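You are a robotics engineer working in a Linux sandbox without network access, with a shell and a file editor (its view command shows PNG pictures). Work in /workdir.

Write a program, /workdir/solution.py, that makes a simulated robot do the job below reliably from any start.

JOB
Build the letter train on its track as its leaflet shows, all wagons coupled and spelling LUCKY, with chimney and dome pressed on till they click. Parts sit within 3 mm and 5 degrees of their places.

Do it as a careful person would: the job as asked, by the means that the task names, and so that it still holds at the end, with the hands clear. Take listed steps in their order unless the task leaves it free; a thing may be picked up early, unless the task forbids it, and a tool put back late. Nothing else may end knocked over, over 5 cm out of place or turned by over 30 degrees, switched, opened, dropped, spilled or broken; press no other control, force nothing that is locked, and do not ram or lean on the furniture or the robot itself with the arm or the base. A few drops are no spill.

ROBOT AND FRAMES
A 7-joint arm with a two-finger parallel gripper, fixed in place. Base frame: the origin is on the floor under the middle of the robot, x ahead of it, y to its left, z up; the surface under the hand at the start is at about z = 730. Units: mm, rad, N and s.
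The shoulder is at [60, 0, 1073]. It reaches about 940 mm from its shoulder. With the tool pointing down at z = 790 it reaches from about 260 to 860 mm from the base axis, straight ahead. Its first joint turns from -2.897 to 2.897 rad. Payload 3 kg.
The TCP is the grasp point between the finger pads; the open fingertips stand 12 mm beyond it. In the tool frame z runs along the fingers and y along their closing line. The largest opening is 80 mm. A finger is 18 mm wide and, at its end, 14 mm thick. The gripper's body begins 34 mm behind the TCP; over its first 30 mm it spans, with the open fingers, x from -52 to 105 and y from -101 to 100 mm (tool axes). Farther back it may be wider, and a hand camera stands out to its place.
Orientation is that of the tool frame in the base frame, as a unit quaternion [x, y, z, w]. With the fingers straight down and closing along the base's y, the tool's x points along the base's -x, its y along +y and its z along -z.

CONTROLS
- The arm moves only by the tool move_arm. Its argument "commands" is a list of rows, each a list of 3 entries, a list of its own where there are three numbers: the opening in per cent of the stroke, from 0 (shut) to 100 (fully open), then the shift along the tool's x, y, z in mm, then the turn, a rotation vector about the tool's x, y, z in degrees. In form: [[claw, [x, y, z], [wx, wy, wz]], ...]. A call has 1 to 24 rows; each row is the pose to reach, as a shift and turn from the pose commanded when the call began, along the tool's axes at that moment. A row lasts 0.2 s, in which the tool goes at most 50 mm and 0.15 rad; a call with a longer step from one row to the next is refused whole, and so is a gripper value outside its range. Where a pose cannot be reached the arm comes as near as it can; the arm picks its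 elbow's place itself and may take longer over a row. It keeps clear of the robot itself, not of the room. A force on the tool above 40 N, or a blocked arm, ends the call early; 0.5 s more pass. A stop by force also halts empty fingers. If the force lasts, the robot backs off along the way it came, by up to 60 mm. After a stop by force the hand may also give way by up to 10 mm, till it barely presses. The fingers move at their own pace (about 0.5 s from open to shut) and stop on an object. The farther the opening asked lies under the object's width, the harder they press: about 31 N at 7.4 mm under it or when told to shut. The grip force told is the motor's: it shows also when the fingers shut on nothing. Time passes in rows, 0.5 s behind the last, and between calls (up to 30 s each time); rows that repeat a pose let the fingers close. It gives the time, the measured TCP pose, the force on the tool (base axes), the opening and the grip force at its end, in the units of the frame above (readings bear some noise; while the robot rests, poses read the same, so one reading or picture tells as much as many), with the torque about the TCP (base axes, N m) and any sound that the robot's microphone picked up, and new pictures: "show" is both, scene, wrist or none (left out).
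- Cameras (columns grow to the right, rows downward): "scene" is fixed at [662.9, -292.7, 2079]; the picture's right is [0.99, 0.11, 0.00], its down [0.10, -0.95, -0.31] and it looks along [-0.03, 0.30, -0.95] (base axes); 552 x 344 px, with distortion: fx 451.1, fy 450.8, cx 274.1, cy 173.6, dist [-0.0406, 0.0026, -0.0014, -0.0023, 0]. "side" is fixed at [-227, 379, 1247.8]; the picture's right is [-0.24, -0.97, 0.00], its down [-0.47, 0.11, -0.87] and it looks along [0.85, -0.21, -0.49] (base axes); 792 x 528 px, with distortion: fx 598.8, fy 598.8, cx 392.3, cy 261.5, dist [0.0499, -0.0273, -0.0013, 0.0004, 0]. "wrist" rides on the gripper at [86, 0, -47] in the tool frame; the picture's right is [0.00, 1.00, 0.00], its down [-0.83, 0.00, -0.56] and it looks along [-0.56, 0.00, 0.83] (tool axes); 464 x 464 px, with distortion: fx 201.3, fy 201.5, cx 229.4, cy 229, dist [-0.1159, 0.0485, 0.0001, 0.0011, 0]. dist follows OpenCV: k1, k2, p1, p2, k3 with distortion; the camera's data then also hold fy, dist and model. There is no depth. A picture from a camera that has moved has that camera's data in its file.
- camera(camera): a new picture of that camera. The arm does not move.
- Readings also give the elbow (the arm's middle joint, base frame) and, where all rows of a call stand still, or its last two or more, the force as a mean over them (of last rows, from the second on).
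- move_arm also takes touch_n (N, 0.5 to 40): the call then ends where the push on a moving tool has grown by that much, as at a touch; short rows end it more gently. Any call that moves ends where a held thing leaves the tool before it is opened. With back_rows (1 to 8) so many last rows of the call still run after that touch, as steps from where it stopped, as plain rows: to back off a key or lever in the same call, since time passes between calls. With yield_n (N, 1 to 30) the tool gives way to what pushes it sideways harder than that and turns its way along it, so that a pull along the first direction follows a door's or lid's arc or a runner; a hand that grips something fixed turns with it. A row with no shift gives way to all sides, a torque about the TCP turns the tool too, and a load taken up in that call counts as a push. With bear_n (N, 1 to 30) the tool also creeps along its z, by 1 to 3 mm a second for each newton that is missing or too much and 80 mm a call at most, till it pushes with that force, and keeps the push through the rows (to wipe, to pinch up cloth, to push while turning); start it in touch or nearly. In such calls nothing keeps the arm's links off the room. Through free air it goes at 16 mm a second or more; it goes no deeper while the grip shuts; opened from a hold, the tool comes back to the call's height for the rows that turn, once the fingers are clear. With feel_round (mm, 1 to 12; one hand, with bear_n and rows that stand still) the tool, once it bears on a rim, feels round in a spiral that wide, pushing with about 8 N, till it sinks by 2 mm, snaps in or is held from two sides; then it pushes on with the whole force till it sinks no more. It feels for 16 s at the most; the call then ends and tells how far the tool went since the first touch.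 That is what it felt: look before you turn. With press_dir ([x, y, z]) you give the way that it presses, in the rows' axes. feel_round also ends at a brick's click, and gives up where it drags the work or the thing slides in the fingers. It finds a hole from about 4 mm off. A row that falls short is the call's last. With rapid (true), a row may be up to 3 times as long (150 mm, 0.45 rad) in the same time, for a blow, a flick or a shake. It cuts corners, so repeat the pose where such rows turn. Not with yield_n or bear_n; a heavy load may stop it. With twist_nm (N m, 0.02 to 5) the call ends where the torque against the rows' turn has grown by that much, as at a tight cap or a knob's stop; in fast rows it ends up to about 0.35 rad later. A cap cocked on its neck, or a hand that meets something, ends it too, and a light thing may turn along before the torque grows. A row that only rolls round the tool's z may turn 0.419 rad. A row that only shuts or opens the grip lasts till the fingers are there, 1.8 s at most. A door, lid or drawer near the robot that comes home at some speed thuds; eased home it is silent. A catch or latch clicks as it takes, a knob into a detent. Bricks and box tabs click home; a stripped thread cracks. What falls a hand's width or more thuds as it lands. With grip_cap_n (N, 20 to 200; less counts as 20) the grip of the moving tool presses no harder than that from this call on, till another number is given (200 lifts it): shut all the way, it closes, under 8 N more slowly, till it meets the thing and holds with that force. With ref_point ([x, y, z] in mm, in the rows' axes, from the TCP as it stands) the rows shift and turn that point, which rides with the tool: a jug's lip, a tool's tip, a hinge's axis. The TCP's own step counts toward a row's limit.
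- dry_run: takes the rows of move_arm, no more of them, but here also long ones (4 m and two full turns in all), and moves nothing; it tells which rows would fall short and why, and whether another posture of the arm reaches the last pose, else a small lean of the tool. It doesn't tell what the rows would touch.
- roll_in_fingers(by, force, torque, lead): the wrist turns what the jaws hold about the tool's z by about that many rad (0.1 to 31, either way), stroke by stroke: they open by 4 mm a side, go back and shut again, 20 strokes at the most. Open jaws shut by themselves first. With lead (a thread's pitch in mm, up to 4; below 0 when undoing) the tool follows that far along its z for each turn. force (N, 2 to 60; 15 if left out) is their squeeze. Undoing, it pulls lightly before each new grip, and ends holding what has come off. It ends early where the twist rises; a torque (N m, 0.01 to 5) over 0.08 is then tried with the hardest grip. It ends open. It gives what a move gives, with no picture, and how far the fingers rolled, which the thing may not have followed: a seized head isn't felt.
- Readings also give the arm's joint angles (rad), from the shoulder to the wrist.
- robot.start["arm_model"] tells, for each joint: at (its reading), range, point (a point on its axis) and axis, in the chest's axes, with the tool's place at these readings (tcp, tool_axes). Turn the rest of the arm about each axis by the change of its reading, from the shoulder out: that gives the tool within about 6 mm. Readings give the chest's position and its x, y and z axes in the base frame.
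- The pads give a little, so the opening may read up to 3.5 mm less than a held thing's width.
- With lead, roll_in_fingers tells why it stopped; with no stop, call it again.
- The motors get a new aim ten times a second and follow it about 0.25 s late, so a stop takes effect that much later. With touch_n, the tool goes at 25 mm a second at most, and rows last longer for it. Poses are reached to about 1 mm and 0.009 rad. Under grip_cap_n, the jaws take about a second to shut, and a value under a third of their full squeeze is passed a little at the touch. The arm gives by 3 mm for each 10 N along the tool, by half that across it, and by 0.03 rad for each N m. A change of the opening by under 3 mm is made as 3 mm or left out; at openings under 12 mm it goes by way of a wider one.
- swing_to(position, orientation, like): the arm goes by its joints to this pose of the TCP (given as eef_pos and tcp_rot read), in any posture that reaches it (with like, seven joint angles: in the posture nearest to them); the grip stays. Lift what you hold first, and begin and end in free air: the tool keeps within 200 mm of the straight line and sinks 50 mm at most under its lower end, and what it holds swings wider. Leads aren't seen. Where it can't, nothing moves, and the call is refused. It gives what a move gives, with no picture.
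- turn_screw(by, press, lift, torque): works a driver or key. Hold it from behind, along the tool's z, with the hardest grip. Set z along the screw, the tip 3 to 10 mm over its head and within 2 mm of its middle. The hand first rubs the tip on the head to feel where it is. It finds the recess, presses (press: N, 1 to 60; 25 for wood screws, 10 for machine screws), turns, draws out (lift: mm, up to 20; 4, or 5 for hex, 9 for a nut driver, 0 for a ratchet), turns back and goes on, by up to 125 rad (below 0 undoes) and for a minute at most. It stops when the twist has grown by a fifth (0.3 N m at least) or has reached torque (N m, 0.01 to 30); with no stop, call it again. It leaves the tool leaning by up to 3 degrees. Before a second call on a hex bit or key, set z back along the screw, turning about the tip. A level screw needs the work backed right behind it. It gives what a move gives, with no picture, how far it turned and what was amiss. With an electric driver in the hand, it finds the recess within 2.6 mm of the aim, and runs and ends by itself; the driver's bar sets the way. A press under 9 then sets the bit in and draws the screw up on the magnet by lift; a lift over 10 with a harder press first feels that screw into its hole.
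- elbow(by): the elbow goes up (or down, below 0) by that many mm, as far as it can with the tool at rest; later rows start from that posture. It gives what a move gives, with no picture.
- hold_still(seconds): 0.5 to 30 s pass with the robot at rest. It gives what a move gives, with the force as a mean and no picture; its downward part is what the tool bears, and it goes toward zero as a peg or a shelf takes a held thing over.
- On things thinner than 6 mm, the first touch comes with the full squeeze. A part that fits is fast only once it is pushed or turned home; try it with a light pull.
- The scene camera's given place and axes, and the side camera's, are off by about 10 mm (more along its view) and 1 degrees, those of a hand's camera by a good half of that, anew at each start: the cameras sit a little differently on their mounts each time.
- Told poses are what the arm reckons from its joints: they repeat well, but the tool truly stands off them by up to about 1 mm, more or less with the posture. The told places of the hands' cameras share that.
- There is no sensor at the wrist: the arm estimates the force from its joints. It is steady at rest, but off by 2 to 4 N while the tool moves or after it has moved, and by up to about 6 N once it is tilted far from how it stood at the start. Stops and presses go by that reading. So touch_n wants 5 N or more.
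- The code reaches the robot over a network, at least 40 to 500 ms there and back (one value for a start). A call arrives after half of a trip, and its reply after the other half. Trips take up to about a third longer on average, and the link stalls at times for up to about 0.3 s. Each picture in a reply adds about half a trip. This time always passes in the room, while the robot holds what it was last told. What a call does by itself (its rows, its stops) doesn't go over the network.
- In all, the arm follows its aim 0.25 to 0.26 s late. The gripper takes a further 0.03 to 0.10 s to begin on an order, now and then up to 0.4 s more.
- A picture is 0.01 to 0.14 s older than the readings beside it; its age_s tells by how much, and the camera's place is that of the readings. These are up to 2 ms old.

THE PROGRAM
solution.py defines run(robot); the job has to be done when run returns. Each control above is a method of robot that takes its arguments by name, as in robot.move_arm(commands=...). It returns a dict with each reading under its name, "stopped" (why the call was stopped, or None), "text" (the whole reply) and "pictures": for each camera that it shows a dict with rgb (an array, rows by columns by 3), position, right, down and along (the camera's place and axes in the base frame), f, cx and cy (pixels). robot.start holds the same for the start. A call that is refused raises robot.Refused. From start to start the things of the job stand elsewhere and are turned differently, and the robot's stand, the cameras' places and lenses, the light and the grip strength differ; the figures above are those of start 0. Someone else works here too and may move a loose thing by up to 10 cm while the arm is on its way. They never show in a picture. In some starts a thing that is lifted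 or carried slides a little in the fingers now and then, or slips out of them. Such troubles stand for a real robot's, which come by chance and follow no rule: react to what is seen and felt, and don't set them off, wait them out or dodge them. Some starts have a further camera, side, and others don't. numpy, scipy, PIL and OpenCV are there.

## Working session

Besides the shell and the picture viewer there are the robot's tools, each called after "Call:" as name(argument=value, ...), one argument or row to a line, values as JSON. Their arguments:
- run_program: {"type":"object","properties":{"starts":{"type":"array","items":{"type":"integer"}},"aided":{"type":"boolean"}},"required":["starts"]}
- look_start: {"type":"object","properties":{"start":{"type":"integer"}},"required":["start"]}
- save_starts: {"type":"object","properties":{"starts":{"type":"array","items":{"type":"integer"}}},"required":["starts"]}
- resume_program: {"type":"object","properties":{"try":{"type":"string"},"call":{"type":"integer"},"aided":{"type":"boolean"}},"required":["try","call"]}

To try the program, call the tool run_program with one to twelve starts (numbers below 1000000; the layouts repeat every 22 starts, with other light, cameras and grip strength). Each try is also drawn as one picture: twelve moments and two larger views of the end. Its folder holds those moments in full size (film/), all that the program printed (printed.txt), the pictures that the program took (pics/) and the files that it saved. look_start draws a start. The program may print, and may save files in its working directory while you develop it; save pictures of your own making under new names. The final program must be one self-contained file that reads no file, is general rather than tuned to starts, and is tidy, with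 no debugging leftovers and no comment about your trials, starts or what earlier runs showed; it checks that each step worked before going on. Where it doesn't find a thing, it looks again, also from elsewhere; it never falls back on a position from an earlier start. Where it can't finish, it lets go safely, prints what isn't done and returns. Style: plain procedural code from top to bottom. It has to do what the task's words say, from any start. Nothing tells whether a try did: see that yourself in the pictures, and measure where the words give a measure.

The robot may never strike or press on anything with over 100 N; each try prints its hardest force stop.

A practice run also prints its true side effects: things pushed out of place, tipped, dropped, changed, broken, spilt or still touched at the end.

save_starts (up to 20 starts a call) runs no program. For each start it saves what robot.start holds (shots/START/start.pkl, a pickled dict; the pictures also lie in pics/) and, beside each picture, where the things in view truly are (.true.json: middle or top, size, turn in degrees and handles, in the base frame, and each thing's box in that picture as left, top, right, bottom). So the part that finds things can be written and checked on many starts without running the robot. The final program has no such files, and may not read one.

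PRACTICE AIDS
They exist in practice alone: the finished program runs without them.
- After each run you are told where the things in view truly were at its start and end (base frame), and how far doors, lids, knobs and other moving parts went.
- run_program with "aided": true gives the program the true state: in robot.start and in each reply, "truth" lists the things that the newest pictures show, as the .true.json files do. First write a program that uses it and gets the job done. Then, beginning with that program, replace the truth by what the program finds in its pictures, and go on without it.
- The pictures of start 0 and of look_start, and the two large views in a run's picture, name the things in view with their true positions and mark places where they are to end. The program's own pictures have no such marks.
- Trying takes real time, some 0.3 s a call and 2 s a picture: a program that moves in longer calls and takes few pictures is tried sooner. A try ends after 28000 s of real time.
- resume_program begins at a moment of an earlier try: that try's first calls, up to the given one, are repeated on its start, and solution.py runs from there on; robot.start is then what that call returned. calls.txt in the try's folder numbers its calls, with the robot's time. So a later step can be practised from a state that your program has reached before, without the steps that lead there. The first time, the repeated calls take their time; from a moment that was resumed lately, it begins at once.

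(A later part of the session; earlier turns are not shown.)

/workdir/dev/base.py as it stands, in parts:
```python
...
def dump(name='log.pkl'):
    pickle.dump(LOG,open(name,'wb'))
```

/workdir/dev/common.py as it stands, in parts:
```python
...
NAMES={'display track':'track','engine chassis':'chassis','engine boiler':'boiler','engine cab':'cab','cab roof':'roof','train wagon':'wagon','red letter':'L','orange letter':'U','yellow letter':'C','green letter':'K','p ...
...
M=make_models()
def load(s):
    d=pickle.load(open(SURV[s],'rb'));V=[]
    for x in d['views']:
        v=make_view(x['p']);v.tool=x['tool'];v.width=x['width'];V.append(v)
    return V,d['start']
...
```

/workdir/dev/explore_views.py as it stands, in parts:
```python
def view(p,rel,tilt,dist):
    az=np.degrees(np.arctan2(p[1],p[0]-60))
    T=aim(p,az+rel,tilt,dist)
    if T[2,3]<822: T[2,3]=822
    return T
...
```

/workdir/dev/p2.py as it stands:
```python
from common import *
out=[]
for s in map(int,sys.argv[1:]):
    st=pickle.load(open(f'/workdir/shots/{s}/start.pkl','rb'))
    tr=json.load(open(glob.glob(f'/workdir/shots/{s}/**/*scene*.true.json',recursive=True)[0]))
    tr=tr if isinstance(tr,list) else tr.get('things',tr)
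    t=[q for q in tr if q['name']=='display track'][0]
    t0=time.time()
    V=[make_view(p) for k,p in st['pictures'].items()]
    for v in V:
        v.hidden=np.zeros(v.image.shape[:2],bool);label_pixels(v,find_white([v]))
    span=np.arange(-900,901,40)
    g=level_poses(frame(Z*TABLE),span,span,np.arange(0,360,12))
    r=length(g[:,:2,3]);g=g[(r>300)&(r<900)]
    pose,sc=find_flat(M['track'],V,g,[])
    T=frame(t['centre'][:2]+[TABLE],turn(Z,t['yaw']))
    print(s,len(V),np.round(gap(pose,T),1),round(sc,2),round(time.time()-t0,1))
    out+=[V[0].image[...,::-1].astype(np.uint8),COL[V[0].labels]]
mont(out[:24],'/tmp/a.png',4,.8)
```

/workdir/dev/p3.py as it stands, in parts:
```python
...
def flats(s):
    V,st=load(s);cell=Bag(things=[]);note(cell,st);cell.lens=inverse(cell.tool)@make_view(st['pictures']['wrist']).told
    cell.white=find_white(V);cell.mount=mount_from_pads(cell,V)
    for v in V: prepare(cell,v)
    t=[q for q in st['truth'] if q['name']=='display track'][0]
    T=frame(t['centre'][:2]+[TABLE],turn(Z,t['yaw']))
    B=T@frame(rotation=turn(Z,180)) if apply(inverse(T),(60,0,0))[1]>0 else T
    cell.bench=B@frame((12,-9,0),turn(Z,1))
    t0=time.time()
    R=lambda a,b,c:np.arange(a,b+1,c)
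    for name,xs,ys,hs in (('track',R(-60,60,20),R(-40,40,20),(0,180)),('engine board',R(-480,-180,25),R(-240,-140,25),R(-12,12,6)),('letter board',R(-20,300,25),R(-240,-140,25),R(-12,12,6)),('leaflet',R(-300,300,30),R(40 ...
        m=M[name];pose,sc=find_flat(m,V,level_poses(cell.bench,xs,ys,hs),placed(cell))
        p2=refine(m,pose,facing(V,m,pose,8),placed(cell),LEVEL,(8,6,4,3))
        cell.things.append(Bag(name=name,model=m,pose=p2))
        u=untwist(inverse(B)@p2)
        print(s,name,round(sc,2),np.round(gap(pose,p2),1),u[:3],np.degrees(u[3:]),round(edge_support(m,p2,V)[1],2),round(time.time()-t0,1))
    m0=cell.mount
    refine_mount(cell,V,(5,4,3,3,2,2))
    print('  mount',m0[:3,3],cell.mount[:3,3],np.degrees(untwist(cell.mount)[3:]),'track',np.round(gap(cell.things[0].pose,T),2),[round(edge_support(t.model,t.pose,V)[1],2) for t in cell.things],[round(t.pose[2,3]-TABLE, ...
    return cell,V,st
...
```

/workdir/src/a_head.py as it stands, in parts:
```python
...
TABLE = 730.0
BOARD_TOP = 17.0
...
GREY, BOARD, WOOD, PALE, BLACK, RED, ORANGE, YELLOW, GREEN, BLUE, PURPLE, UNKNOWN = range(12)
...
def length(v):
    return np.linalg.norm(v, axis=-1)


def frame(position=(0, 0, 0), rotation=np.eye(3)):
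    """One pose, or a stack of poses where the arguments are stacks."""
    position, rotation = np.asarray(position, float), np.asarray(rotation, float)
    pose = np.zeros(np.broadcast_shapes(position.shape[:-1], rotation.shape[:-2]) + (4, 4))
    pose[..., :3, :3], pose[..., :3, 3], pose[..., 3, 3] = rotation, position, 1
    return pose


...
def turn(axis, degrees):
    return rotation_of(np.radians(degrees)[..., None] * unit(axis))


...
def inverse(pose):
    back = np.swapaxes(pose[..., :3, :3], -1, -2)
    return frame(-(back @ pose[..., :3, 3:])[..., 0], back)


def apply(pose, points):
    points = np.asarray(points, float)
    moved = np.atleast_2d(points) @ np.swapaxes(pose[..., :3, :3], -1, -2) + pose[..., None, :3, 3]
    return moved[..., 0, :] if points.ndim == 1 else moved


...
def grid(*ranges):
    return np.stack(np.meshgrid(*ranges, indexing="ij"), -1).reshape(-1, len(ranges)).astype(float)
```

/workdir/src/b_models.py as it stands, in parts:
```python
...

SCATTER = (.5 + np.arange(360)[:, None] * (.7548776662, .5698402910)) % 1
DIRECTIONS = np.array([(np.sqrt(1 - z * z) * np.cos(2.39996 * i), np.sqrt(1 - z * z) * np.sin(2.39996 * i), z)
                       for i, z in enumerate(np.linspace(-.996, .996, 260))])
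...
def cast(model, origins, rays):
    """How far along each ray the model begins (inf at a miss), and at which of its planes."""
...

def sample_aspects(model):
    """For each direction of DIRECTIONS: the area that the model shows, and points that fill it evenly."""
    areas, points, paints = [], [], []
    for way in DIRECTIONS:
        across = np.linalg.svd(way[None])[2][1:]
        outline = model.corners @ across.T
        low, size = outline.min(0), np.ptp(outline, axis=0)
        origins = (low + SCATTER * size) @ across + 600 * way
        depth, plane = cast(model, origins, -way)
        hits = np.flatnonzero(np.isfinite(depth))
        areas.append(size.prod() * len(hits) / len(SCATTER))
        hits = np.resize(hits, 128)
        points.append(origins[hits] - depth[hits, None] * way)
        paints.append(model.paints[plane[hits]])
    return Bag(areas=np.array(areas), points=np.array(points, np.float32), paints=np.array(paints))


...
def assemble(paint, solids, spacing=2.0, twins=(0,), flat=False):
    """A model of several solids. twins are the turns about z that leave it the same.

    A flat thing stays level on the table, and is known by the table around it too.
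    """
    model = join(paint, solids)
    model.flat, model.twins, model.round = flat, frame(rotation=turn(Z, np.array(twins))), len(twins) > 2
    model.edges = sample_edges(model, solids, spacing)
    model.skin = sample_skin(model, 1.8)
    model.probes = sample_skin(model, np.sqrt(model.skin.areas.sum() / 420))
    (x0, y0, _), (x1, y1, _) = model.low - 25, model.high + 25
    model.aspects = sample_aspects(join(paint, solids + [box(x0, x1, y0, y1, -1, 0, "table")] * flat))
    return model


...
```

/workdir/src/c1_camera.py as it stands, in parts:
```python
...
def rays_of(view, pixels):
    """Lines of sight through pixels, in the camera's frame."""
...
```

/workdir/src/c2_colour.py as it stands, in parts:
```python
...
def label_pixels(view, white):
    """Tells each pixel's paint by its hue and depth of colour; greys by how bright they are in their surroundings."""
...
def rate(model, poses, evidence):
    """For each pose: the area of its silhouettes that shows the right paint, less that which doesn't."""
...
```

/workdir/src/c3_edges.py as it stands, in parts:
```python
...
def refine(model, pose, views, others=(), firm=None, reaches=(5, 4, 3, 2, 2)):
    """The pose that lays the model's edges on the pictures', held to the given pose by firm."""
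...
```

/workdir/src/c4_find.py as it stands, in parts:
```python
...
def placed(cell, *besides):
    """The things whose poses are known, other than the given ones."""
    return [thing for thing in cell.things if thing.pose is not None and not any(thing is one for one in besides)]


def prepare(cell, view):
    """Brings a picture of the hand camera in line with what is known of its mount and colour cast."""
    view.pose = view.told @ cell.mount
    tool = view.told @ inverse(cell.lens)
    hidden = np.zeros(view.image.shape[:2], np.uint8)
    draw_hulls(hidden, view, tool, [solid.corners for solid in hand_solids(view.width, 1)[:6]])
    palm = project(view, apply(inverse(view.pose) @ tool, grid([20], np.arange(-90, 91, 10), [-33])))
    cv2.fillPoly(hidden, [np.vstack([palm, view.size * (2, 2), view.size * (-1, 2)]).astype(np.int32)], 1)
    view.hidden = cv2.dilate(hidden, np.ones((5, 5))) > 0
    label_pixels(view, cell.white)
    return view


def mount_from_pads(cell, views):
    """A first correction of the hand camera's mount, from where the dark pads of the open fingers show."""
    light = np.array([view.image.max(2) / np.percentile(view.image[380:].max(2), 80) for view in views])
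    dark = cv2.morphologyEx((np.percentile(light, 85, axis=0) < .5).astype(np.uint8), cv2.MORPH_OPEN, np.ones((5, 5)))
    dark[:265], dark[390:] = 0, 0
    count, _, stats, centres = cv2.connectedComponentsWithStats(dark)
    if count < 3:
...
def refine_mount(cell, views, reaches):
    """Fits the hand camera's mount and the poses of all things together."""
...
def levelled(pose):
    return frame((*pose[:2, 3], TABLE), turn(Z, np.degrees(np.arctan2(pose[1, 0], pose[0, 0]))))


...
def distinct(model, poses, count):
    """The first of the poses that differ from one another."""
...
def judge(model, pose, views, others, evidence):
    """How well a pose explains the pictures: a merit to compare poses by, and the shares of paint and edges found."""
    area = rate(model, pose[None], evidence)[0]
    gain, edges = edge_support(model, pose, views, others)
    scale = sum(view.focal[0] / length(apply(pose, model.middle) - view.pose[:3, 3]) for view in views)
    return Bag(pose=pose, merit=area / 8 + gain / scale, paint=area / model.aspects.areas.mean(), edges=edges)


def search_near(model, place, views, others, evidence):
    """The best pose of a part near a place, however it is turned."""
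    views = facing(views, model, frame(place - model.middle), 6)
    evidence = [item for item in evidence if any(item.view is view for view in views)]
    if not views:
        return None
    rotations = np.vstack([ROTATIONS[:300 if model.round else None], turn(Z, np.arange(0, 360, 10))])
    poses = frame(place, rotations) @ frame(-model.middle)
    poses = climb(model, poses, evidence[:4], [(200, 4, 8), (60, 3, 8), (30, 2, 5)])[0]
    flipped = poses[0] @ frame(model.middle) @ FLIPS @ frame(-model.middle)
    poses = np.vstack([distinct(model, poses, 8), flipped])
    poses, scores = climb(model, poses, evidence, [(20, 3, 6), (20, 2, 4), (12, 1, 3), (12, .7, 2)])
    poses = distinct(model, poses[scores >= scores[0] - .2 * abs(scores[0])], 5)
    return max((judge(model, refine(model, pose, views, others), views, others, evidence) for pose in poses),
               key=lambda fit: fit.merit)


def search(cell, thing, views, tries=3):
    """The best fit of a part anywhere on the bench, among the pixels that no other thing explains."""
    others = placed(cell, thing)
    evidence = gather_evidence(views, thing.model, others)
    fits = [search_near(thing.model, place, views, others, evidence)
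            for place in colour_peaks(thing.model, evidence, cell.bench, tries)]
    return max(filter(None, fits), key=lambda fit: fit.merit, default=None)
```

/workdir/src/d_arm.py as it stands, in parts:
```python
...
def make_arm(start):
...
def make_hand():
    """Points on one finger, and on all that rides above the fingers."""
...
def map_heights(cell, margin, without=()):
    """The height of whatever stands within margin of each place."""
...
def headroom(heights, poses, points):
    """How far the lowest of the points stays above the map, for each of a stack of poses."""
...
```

View /tmp/a.png

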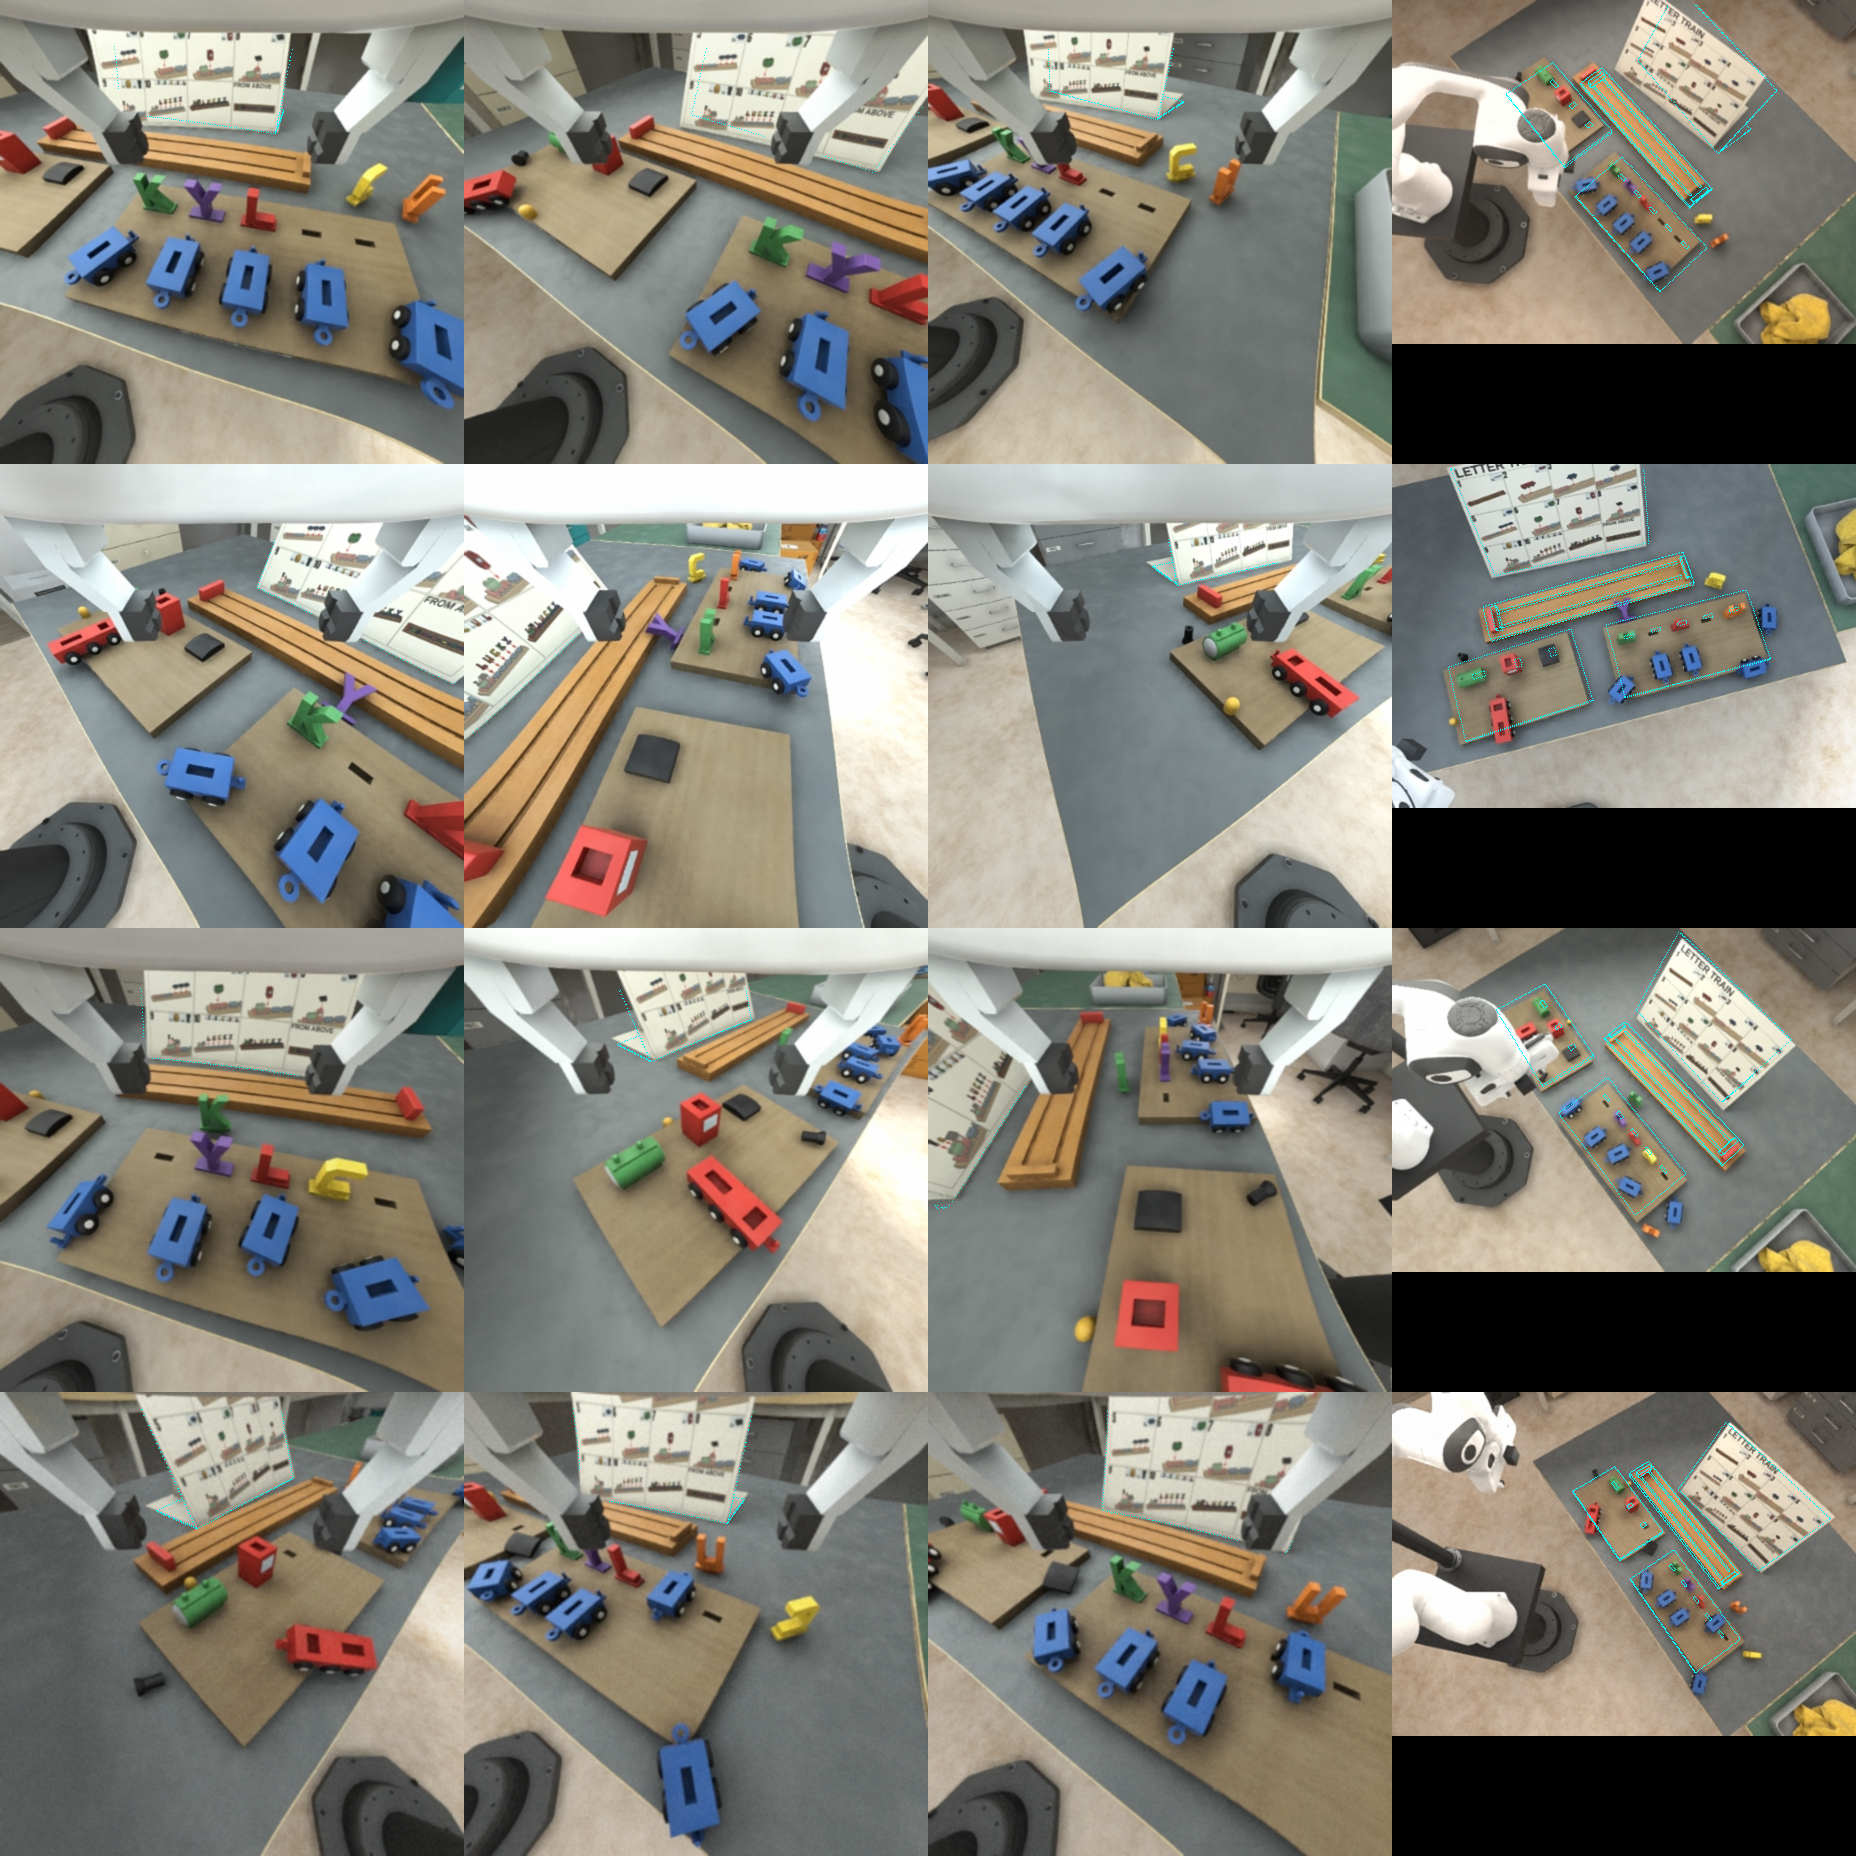

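```bash
cd /workdir && python - <<'E'
p='src/b_models.py';s=open(p).read()
s=s.replace("SCATTER = (.5 + np.arange(360)[:, None] * (.7548776662, .5698402910)) % 1\n","")
s=s.replace("def sample_aspects(model):","def sample_aspects(model, count):")
s=s.replace("    areas, points, paints = [], [], []\n    for way in DIRECTIONS:","    scatter = (.5 + np.arange(3 * count)[:, None] * (.7548776662, .5698402910)) % 1\n    areas, points, paints = [], [], []\n    for way in DIRECTIONS:")
s=s.replace("SCATTER","scatter").replace("np.resize(hits, 128)","np.resize(hits, count)")
s=s.replace('''"table")] * flat))''','''"table")] * flat), 400 if flat else 128)''')
open(p,'w').write(s)
E
cd dev; cat > p5.py <<'E'
from p3 import *
import io,contextlib
ORDER=['chassis','cab','L','boiler','K']+['wagon']*5+['Y','C','dome','U','roof','chimney']
DOME={5:(174.6,467.4,757),21:(223.6,630.5,738),20:(508.8,377.9,744.6)}
def compare(t,st):
    c=apply(t.pose,t.model.middle)
    tr=[q for q in st['truth'] if NAMES[q['name']]==t.name]
    if not tr: return '   -'
    q=min(tr,key=lambda q:length(np.array(q['centre'])-c))
    tilt=np.degrees(np.arccos(t.pose[2,2]));yaw=np.degrees(np.arctan2(t.pose[1,0],t.pose[0,0]))
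    per=360/len(t.model.twins);dy=(yaw-q['yaw']+per/2)%per-per/2
    d=c-q['centre']
    bad=length(d)>2.5 or abs(tilt-q['tilt'])>4 or (abs(dy)>4 and q['tilt']<45 and not t.model.round)
    return f"d{d.round(1)} tilt {tilt:.0f}/{q['tilt']} dyaw {dy:.1f}"+(' <<<<<<' if bad else '')
def parts(s,verbose=True):
    with contextlib.redirect_stdout(io.StringIO()): cell,V,st=flats(s)
    t00=time.time();res=[]
    for name in ORDER:
        t0=time.time()
        t=Bag(name=name,model=M[name],pose=None);cell.things.append(t)
        f=search(cell,t,V)
        if f is None: print(s,name,'NONE');continue
        t.pose=f.pose;res.append((t,f,time.time()-t0))
    refine_mount(cell,V,(3,3,2,2))
    for t,f,dt in res:
        c=compare(t,st)
        if verbose or '<<' in c or t.name in('dome',): print(s,t.name,f'm {f.merit:.0f} p {f.paint:.2f} e {f.edges:.2f}',c,f'{dt:.1f}s',apply(t.pose,t.model.middle).round() if t.name=='dome' else '',np.round(t.pose[2,2],2) if t.name=='dome' else '')
    print(s,'time',round(time.time()-t00),'min p,e',min(round(f.paint,2) for t,f,_ in res),min(round(f.edges,2) for t,f,_ in res))
    pickle.dump(dict(things=[(t.name,t.pose) for t in cell.things],mount=cell.mount,white=cell.white,bench=cell.bench),open(f'/tmp/cell{s}.pkl','wb'))
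    return cell,V,st
if __name__=='__main__':
    for s in map(int,sys.argv[2:]): parts(s,sys.argv[1]=='v')
E
python p3.py 0 | grep leaf; python p5.py v 0 18
```

```text
0 leaflet 0.08 [4.  1.2] [ -5.92 119.04   3.59] [-0.03 -0.01  8.29] 0.58 4.4
0 chassis m 824 p 0.81 e 0.90 d[ 0.1  0.  -1. ] tilt 19/19 dyaw -0.1 2.1s  
0 cab m 488 p 0.71 e 1.03 d[-0.   0.2 -0.9] tilt 0/0 dyaw -0.2 0.9s  
0 L m 252 p 0.59 e 0.81 d[-0.4  0.1 -0.3] tilt 0/0 dyaw -0.2 0.4s  
0 boiler m 266 p 0.58 e 0.53 d[ 0.7 -0.9 -0.9] tilt 4/0 dyaw -0.1 1.0s  
0 K m 276 p 0.57 e 0.77 d[-0.  -0.7 -0.3] tilt 0/0 dyaw -0.2 0.5s  
0 wagon m 580 p 0.90 e 0.81 d[ 0.1 -0.4 -1. ] tilt 0/0 dyaw -0.3 1.5s  
0 wagon m 585 p 0.88 e 0.81 d[ 0.5  0.  -1.3] tilt 0/0 dyaw -0.4 1.5s  
0 wagon m 573 p 0.90 e 0.82 d[ 0.3 -0.3 -1. ] tilt 0/0 dyaw -0.6 1.3s  
0 wagon m 560 p 0.89 e 0.82 d[-0.5  0.1 -1.1] tilt 0/0 dyaw -0.3 1.0s  
0 wagon m 539 p 0.85 e 0.76 d[-0.5  0.2 -1. ] tilt 0/0 dyaw -0.2 0.6s  
0 Y m 274 p 0.50 e 0.82 d[-0.3  0.3 -0.3] tilt 0/0 dyaw -0.1 0.4s  
0 C m 332 p 0.79 e 0.73 d[ 0.2  0.  -0.2] tilt 0/0 dyaw 0.4 1.4s  
0 dome m 58 p 0.49 e 0.78    - 1.0s [318. 263. 756.] 1.0
0 U m 271 p 0.40 e 0.73 d[ 0.3 -0.3 -0.4] tilt 0/0 dyaw 0.3 0.7s  
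0 roof m 48 p 0.24 e 0.37 d[ 2.  -2.4 -4.6] tilt 23/0 dyaw -0.8 <<<<<< 1.3s  
0 chimney m 104 p 0.57 e 0.82 d[ 0.2 -0.7 -0.9] tilt 82/82 dyaw -1.4 1.2s  
0 time 18 min p,e 0.24 0.37
18 chassis m 682 p 0.80 e 0.73 d[-0.5  0.6 -0.7] tilt 0/0 dyaw -0.3 1.6s  
18 cab m 468 p 0.78 e 0.91 d[-0.5  0.4 -0.6] tilt 0/0 dyaw 0.1 1.0s  
18 L m 204 p 0.88 e 0.52 d[ 0.2  0.6 -0.2] tilt 47/47 dyaw 0.1 0.5s  
18 boiler m 399 p 1.00 e 0.54 d[-1.8  0.5 -0.3] tilt 79/79 dyaw 0.1 1.2s  
18 K m 228 p 0.64 e 0.59 d[-0.3  0.6 -0.1] tilt 0/0 dyaw -0.0 0.5s  
18 wagon m 494 p 0.87 e 0.75 d[-0.5  1.  -0.7] tilt 0/0 dyaw -0.1 1.3s  
18 wagon m 487 p 0.85 e 0.73 d[-0.5  1.2 -0.7] tilt 0/0 dyaw 0.1 1.4s  
18 wagon m 475 p 0.85 e 0.71 d[-0.6  1.2 -0.6] tilt 0/0 dyaw 0.1 1.3s  
18 wagon m 432 p 0.69 e 0.73 d[-0.5  0.4 -0.8] tilt 0/0 dyaw 0.1 0.9s  
18 wagon m 350 p 0.65 e 0.63 d[ 0.3  1.  -0.9] tilt 22/22 dyaw -0.1 0.6s  
18 Y m 250 p 0.61 e 0.66 d[-0.7  1.3 -0.1] tilt 0/0 dyaw 0.1 0.6s  
18 C m 315 p 0.86 e 0.63 d[-0.3  0.6  0.1] tilt 0/0 dyaw 0.4 1.0s  
18 dome m 38 p 1.00 e 0.32    - 0.8s [1002.  -46.  820.] 0.18
18 U m 150 p 0.40 e 0.49 d[0.1 0.4 0. ] tilt 0/0 dyaw -0.1 0.7s  
18 roof m 103 p 0.65 e 0.29 d[ 0.8  1.  -3.4] tilt 8/0 dyaw 4.5 <<<<<< 1.5s  
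18 chimney m 73 p 0.43 e 0.67 d[-1.2  0.4 -1.1] tilt 82/82 dyaw 1.3 1.2s  
18 time 17 min p,e 0.4 0.29
```

```bash
cd /workdir && python - <<'E'
p='src/c4_find.py';s=open(p).read()
s=s.replace('''    label_pixels(view, cell.white)
    return view
''','''    label_pixels(view, cell.white)
    rays = rays_of(view, grid(np.arange(0, view.size[1], 4), np.arange(0, view.size[0], 4))[:, ::-1] + 1.5)
    for thing in placed(cell):
        if thing.model.paint in (BOARD, WOOD):
            seen = inverse(thing.pose) @ view.pose
            wooden = np.isfinite(cast(thing.model, seen[:3, 3], rays @ seen[:3, :3].T)[0]).astype(np.uint8)
            wooden = cv2.resize(cv2.erode(wooden.reshape(-1, (view.size[0] + 3) // 4), None), view.size)
            view.labels[(wooden > 0) & (view.labels == GREY)] = BLACK
    return view
''')
s=s.replace('''    return max(filter(None, fits), key=lambda fit: fit.merit, default=None)
''','''    heights = map_heights(cell, 4, [thing])
    resting = [fit for fit in fits if fit and headroom(heights, fit.pose[None], thing.model.probes.points)[0] < 8]
    return max(resting, key=lambda fit: fit.merit, default=None)
''')
open(p,'w').write(s)
p='dev/p3.py';s=open(p).read()
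s=s.replace("cell=Bag(things=[])","cell=Bag(things=[],held=None,table=TABLE,arm=make_arm(st),hand=make_hand())")
s=s.replace("    print('  mount'","    for v in V: prepare(cell,v)\n    print('  mount'")
open(p,'w').write(s)
E
cd dev; (python p5.py q 0 1 2 3 5 6 7 > /tmp/o1 2>&1 &  python p5.py q 8 9 10 13 18 20 21 >/tmp/o2 2>&1; wait); cat /tmp/o1 /tmp/o2
```

```text
0 dome m 58 p 0.49 e 0.78    - 1.7s [318. 263. 756.] 1.0
0 time 47 min p,e 0.39 0.71
1 dome m 46 p 0.40 e 0.75    - 1.2s [411. 578. 757.] 1.0
1 time 42 min p,e 0.4 0.39
2 dome m 44 p 0.40 e 0.76    - 1.6s [377. 337. 757.] 1.0
2 roof m 233 p 1.15 e 0.44 d[ 0.4 -0.2 -1.8] tilt 7/0 dyaw 2.8 <<<<<< 1.7s  
2 time 43 min p,e 0.4 0.44
3 chassis m 798 p 0.89 e 0.82 d[-1.   1.5 -2. ] tilt 0/0 dyaw -0.4 <<<<<< 4.7s  
3 L m 63 p 0.49 e 0.29 d[-9.1  1.3 -3.1] tilt 28/0 dyaw 179.2 <<<<<< 0.8s  
3 wagon m 571 p 0.95 e 0.78 d[ 0.4  1.8 -1.8] tilt 0/0 dyaw -0.4 <<<<<< 3.3s  
3 wagon m 545 p 0.82 e 0.82 d[ 0.1  1.3 -2.2] tilt 25/25 dyaw 0.1 <<<<<< 3.7s  
3 wagon m 320 p 0.57 e 0.61 d[ 0.5 -0.8 -3.4] tilt 28/28 dyaw -179.7 <<<<<< 2.3s  
3 dome m 39 p 0.29 e 0.73    - 2.1s [-103.  550.  755.] 1.0
3 chimney m 103 p 0.59 e 0.75 d[-0.8  1.7 -2. ] tilt 83/83 dyaw 7.4 <<<<<< 1.7s  
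3 time 42 min p,e 0.29 0.29
5 dome m 58 p 0.51 e 0.82    - 1.2s [175. 467. 756.] 1.0
5 time 40 min p,e 0.42 0.69
6 dome m 48 p 0.44 e 0.75    - 1.3s [339. 410. 758.] 1.0
6 time 38 min p,e 0.38 0.53
7 wagon m 439 p 0.68 e 0.78 d[-0.  -2.4 -0.1] tilt 1/0 dyaw -179.6 <<<<<< 1.9s  
7 dome m 43 p 0.34 e 0.77    - 0.7s [ 39. 497. 756.] 1.0
7 roof m 146 p 0.99 e 0.21 d[  9.1  -0.  -13.4] tilt 5/0 dyaw 10.9 <<<<<< 1.5s  
7 time 32 min p,e 0.34 0.21
8 dome m 9 p 0.02 e 0.50    - 2.0s [ 17. 635. 740.] 0.93
8 U m 77 p 0.41 e 0.33 d[ 5.6 -0.9 -1.8] tilt 9/0 dyaw -4.6 <<<<<< 2.6s  
8 time 46 min p,e 0.02 0.33
9 dome m 60 p 0.41 e 0.84    - 1.7s [459. 116. 756.] 1.0
9 time 41 min p,e 0.39 0.5
10 dome m 51 p 0.45 e 0.73    - 1.9s [274. 313. 756.] 1.0
10 time 45 min p,e 0.27 0.58
13 dome m 49 p 0.40 e 0.85    - 1.9s [316. 465. 757.] 1.0
13 time 38 min p,e 0.21 0.47
18 dome m 35 p 0.22 e 0.66    - 2.2s [508. 502. 738.] 0.07
18 roof m 92 p 0.66 e 0.23 d[ 0.3  0.2 -3.8] tilt 10/0 dyaw 7.6 <<<<<< 3.6s  
18 time 39 min p,e 0.22 0.23
20 chassis m 677 p 0.71 e 0.74 d[11.6 -8.4 -0.6] tilt 25/25 dyaw -180.0 <<<<<< 2.3s  
20 wagon m 458 p 0.70 e 0.69 d[-2.3  0.6 -0.7] tilt 25/25 dyaw -179.9 <<<<<< 1.5s  
20 dome m 35 p 0.42 e 0.62    - 2.5s [509. 378. 744.] 0.91
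20 time 37 min p,e 0.39 0.62
21 chassis m 670 p 0.81 e 0.64 d[ 0.9 13.3 -3.2] tilt 20/21 dyaw -179.8 <<<<<< 3.8s  
21 dome m 22 p 0.22 e 0.53    - 2.0s [222. 632. 738.] 0.47
21 time 34 min p,e 0.22 0.43
```

```bash
cd /workdir
python - <<'E'
p='src/c4_find.py';s=open(p).read()
old=s[s.index("    poses = distinct(model, poses[scores >="):s.index("def search(cell")]
new='''    fit = best_fit(model, distinct(model, poses[scores >= scores[0] - .2 * abs(scores[0])], 5), views, others, evidence)
    upright = frame(apply(fit.pose, model.middle), levelled(fit.pose)[:3, :3]) @ frame(-model.middle)
    grounded = [frame((*upright[:2, 3], height), upright[:3, :3]) for height in (TABLE - model.low[2], TABLE + BOARD_TOP)]
    return best_fit(model, [fit.pose, fit.pose @ frame(rotation=turn(Z, 180)), *grounded], views, others, evidence)


'''
s=s.replace(old,new)
s=s.replace('''def search_near(''','''def best_fit(model, poses, views, others, evidence):
    fits = [judge(model, refine(model, pose, views, others), views, others, evidence) for pose in poses]
    return max(fits, key=lambda fit: fit.merit)


def search_near(''')
s=s.replace('''    area = rate(model, pose[None], evidence)[0]
''','''    area = rate(model, pose[None], evidence)[0]
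    shown = rate(model, pose[None], [Bag(view=item.view, maps=np.abs(item.maps), offsets=item.offsets) for item in evidence])[0]
''').replace("paint=area / model.aspects.areas.mean(), edges=edges)","paint=area / max(shown, 1), edges=edges,\n               shown=shown / model.aspects.areas.mean())")
open(p,'w').write(s)
E
cd dev; sed -i "s/p {f.paint:.2f}/p {f.paint:.2f} s {f.shown:.2f}/" p5.py; export OMP_NUM_THREADS=1 OPENBLAS_NUM_THREADS=1; (python p5.py q 0 1 2 3 5 6 7 > /tmp/o1 2>&1 &  python p5.py q 8 9 10 13 18 20 21 >/tmp/o2 2>&1; wait); cat /tmp/o1 /tmp/o2
```

```text
0 dome m 57 p 0.66 s 0.75 e 0.77    - 1.4s [318. 263. 756.] 1.0
0 time 31 min p,e 0.66 0.71
1 dome m 46 p 0.64 s 0.65 e 0.72    - 1.2s [411. 578. 757.] 1.0
1 time 29 min p,e 0.64 0.6
2 dome m 44 p 0.57 s 0.69 e 0.76    - 1.4s [377. 337. 756.] 1.0
2 time 33 min p,e 0.57 0.67
3 chassis m 801 p 0.92 s 0.97 e 0.82 d[-1.   1.5 -2. ] tilt 0/0 dyaw -0.4 <<<<<< 3.7s  
3 L m 65 p 0.74 s 0.64 e 0.31 d[-9.   1.2 -3.1] tilt 28/0 dyaw 179.6 <<<<<< 0.8s  
3 wagon m 570 p 0.95 s 1.01 e 0.78 d[ 0.4  1.8 -1.8] tilt 0/0 dyaw -0.4 <<<<<< 2.9s  
3 wagon m 551 p 0.95 s 0.86 e 0.83 d[ 0.1  1.3 -2.2] tilt 25/25 dyaw 0.1 <<<<<< 3.2s  
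3 wagon m 347 p 0.87 s 0.64 e 0.67 d[ 0.4  1.4 -2.2] tilt 28/28 dyaw -0.1 <<<<<< 1.1s  
3 dome m 39 p 0.46 s 0.64 e 0.73    - 1.7s [-103.  550.  755.] 1.0
3 chimney m 104 p 0.82 s 0.73 e 0.75 d[-0.8  1.7 -2. ] tilt 83/83 dyaw -4.6 <<<<<< 1.9s  
3 time 33 min p,e 0.46 0.31
5 dome m 57 p 0.71 s 0.72 e 0.82    - 1.2s [175. 467. 756.] 1.0
5 time 30 min p,e 0.6 0.7
6 dome m 48 p 0.62 s 0.71 e 0.75    - 1.1s [339. 410. 758.] 1.0
6 time 28 min p,e 0.62 0.67
7 dome m 44 p 0.50 s 0.67 e 0.78    - 1.0s [ 39. 497. 756.] 1.0
7 roof m 147 p 0.84 s 1.17 e 0.23 d[ 10.1   0.7 -13.6] tilt 8/0 dyaw 9.7 <<<<<< 2.4s  
7 time 29 min p,e 0.5 0.23
8 dome m 21 p -0.05 s 0.75 e 0.78    - 1.2s [ 17. 635. 739.] 1.0
8 time 33 min p,e -0.05 0.61
9 dome m 60 p 0.60 s 0.69 e 0.84    - 1.1s [459. 116. 756.] 1.0
9 time 32 min p,e 0.6 0.64
10 dome m 52 p 0.61 s 0.75 e 0.74    - 1.6s [274. 313. 756.] 1.0
10 time 33 min p,e 0.54 0.65
13 dome m 49 p 0.59 s 0.68 e 0.85    - 1.2s [316. 465. 757.] 1.0
13 time 30 min p,e 0.59 0.75
18 dome m 36 p 0.40 s 0.62 e 0.66    - 1.2s [508. 502. 738.] 0.07
18 time 30 min p,e 0.4 0.52
20 dome m 36 p 0.59 s 0.72 e 0.62    - 1.3s [509. 378. 744.] 0.91
20 time 29 min p,e 0.59 0.62
21 dome m 24 p 0.36 s 0.70 e 0.54    - 1.5s [222. 632. 738.] 0.46
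21 time 28 min p,e 0.36 0.54
```

View /workdir/start0/pics/000_side.png

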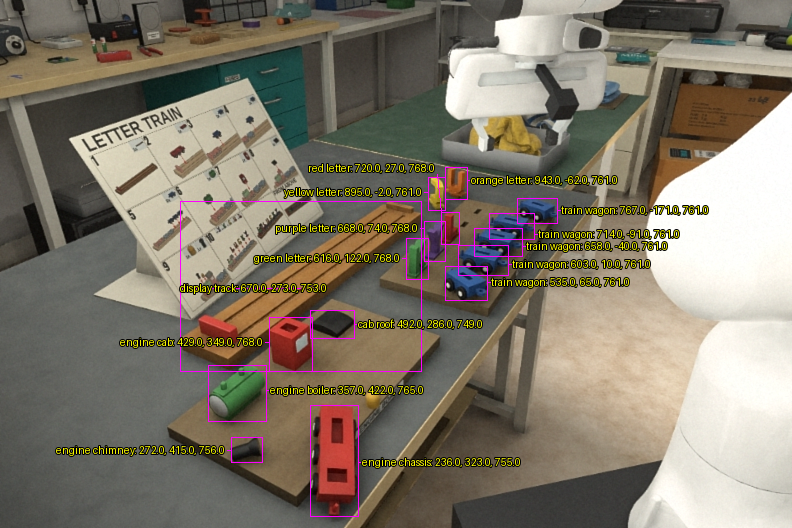

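```bash
cd /workdir && python - <<'E'
import pickle,numpy as np
np.set_printoptions(suppress=True,precision=2)
st=pickle.load(open('shots/0/start.pkl','rb'))
for k,v in st['arm_model'].items(): print(k,np.array(v))
print([k for k in st])
E
grep -n "stopped\|touch" -r runs/005_start0/printed.txt runs/003*/printed.txt | head -20
```

```text
at [ 0.03 -0.31  0.04  2.57  0.02  0.88  0.05]
range [[-2.86  2.86]
 [-1.73  1.73]
 [-2.86  2.86]
 [ 0.1   3.04]
 [-2.86  2.86]
 [-0.58  3.12]
 [-3.65  2.08]]
point [[ 60.    0.    0. ]
 [ 60.    0.    0. ]
 [-35.9  -2.7 301.1]
 [ 42.5   2.4 326.1]
 [390.1  22.1 144.3]
 [390.1  22.1 144.3]
 [477.9  26.7  37.2]]
axis [[ 0.    0.    1.  ]
 [-0.03  1.    0.  ]
 [-0.3  -0.01  0.95]
 [-0.06  1.   -0.01]
 [ 0.77  0.04 -0.64]
 [-0.05  1.    0.  ]
 [-0.    0.   -1.  ]]
slides [False False False False False False False]
tcp [477.8  26.8 -62.8]
tool_axes [[-1.  0.  0.]
 [ 0.  1.  0.]
 [-0.  0. -1.]]
['stopped', 'text', 't', 'eef_pos', 'tcp_rot', 'contact_force', 'ft_torque', 'width', 'finger_force', 'joint angles', 'elbow', 'chest position', 'chest axes', 'pictures', 'arm_model']grep: runs/003*/printed.txt: No such file or directory
```

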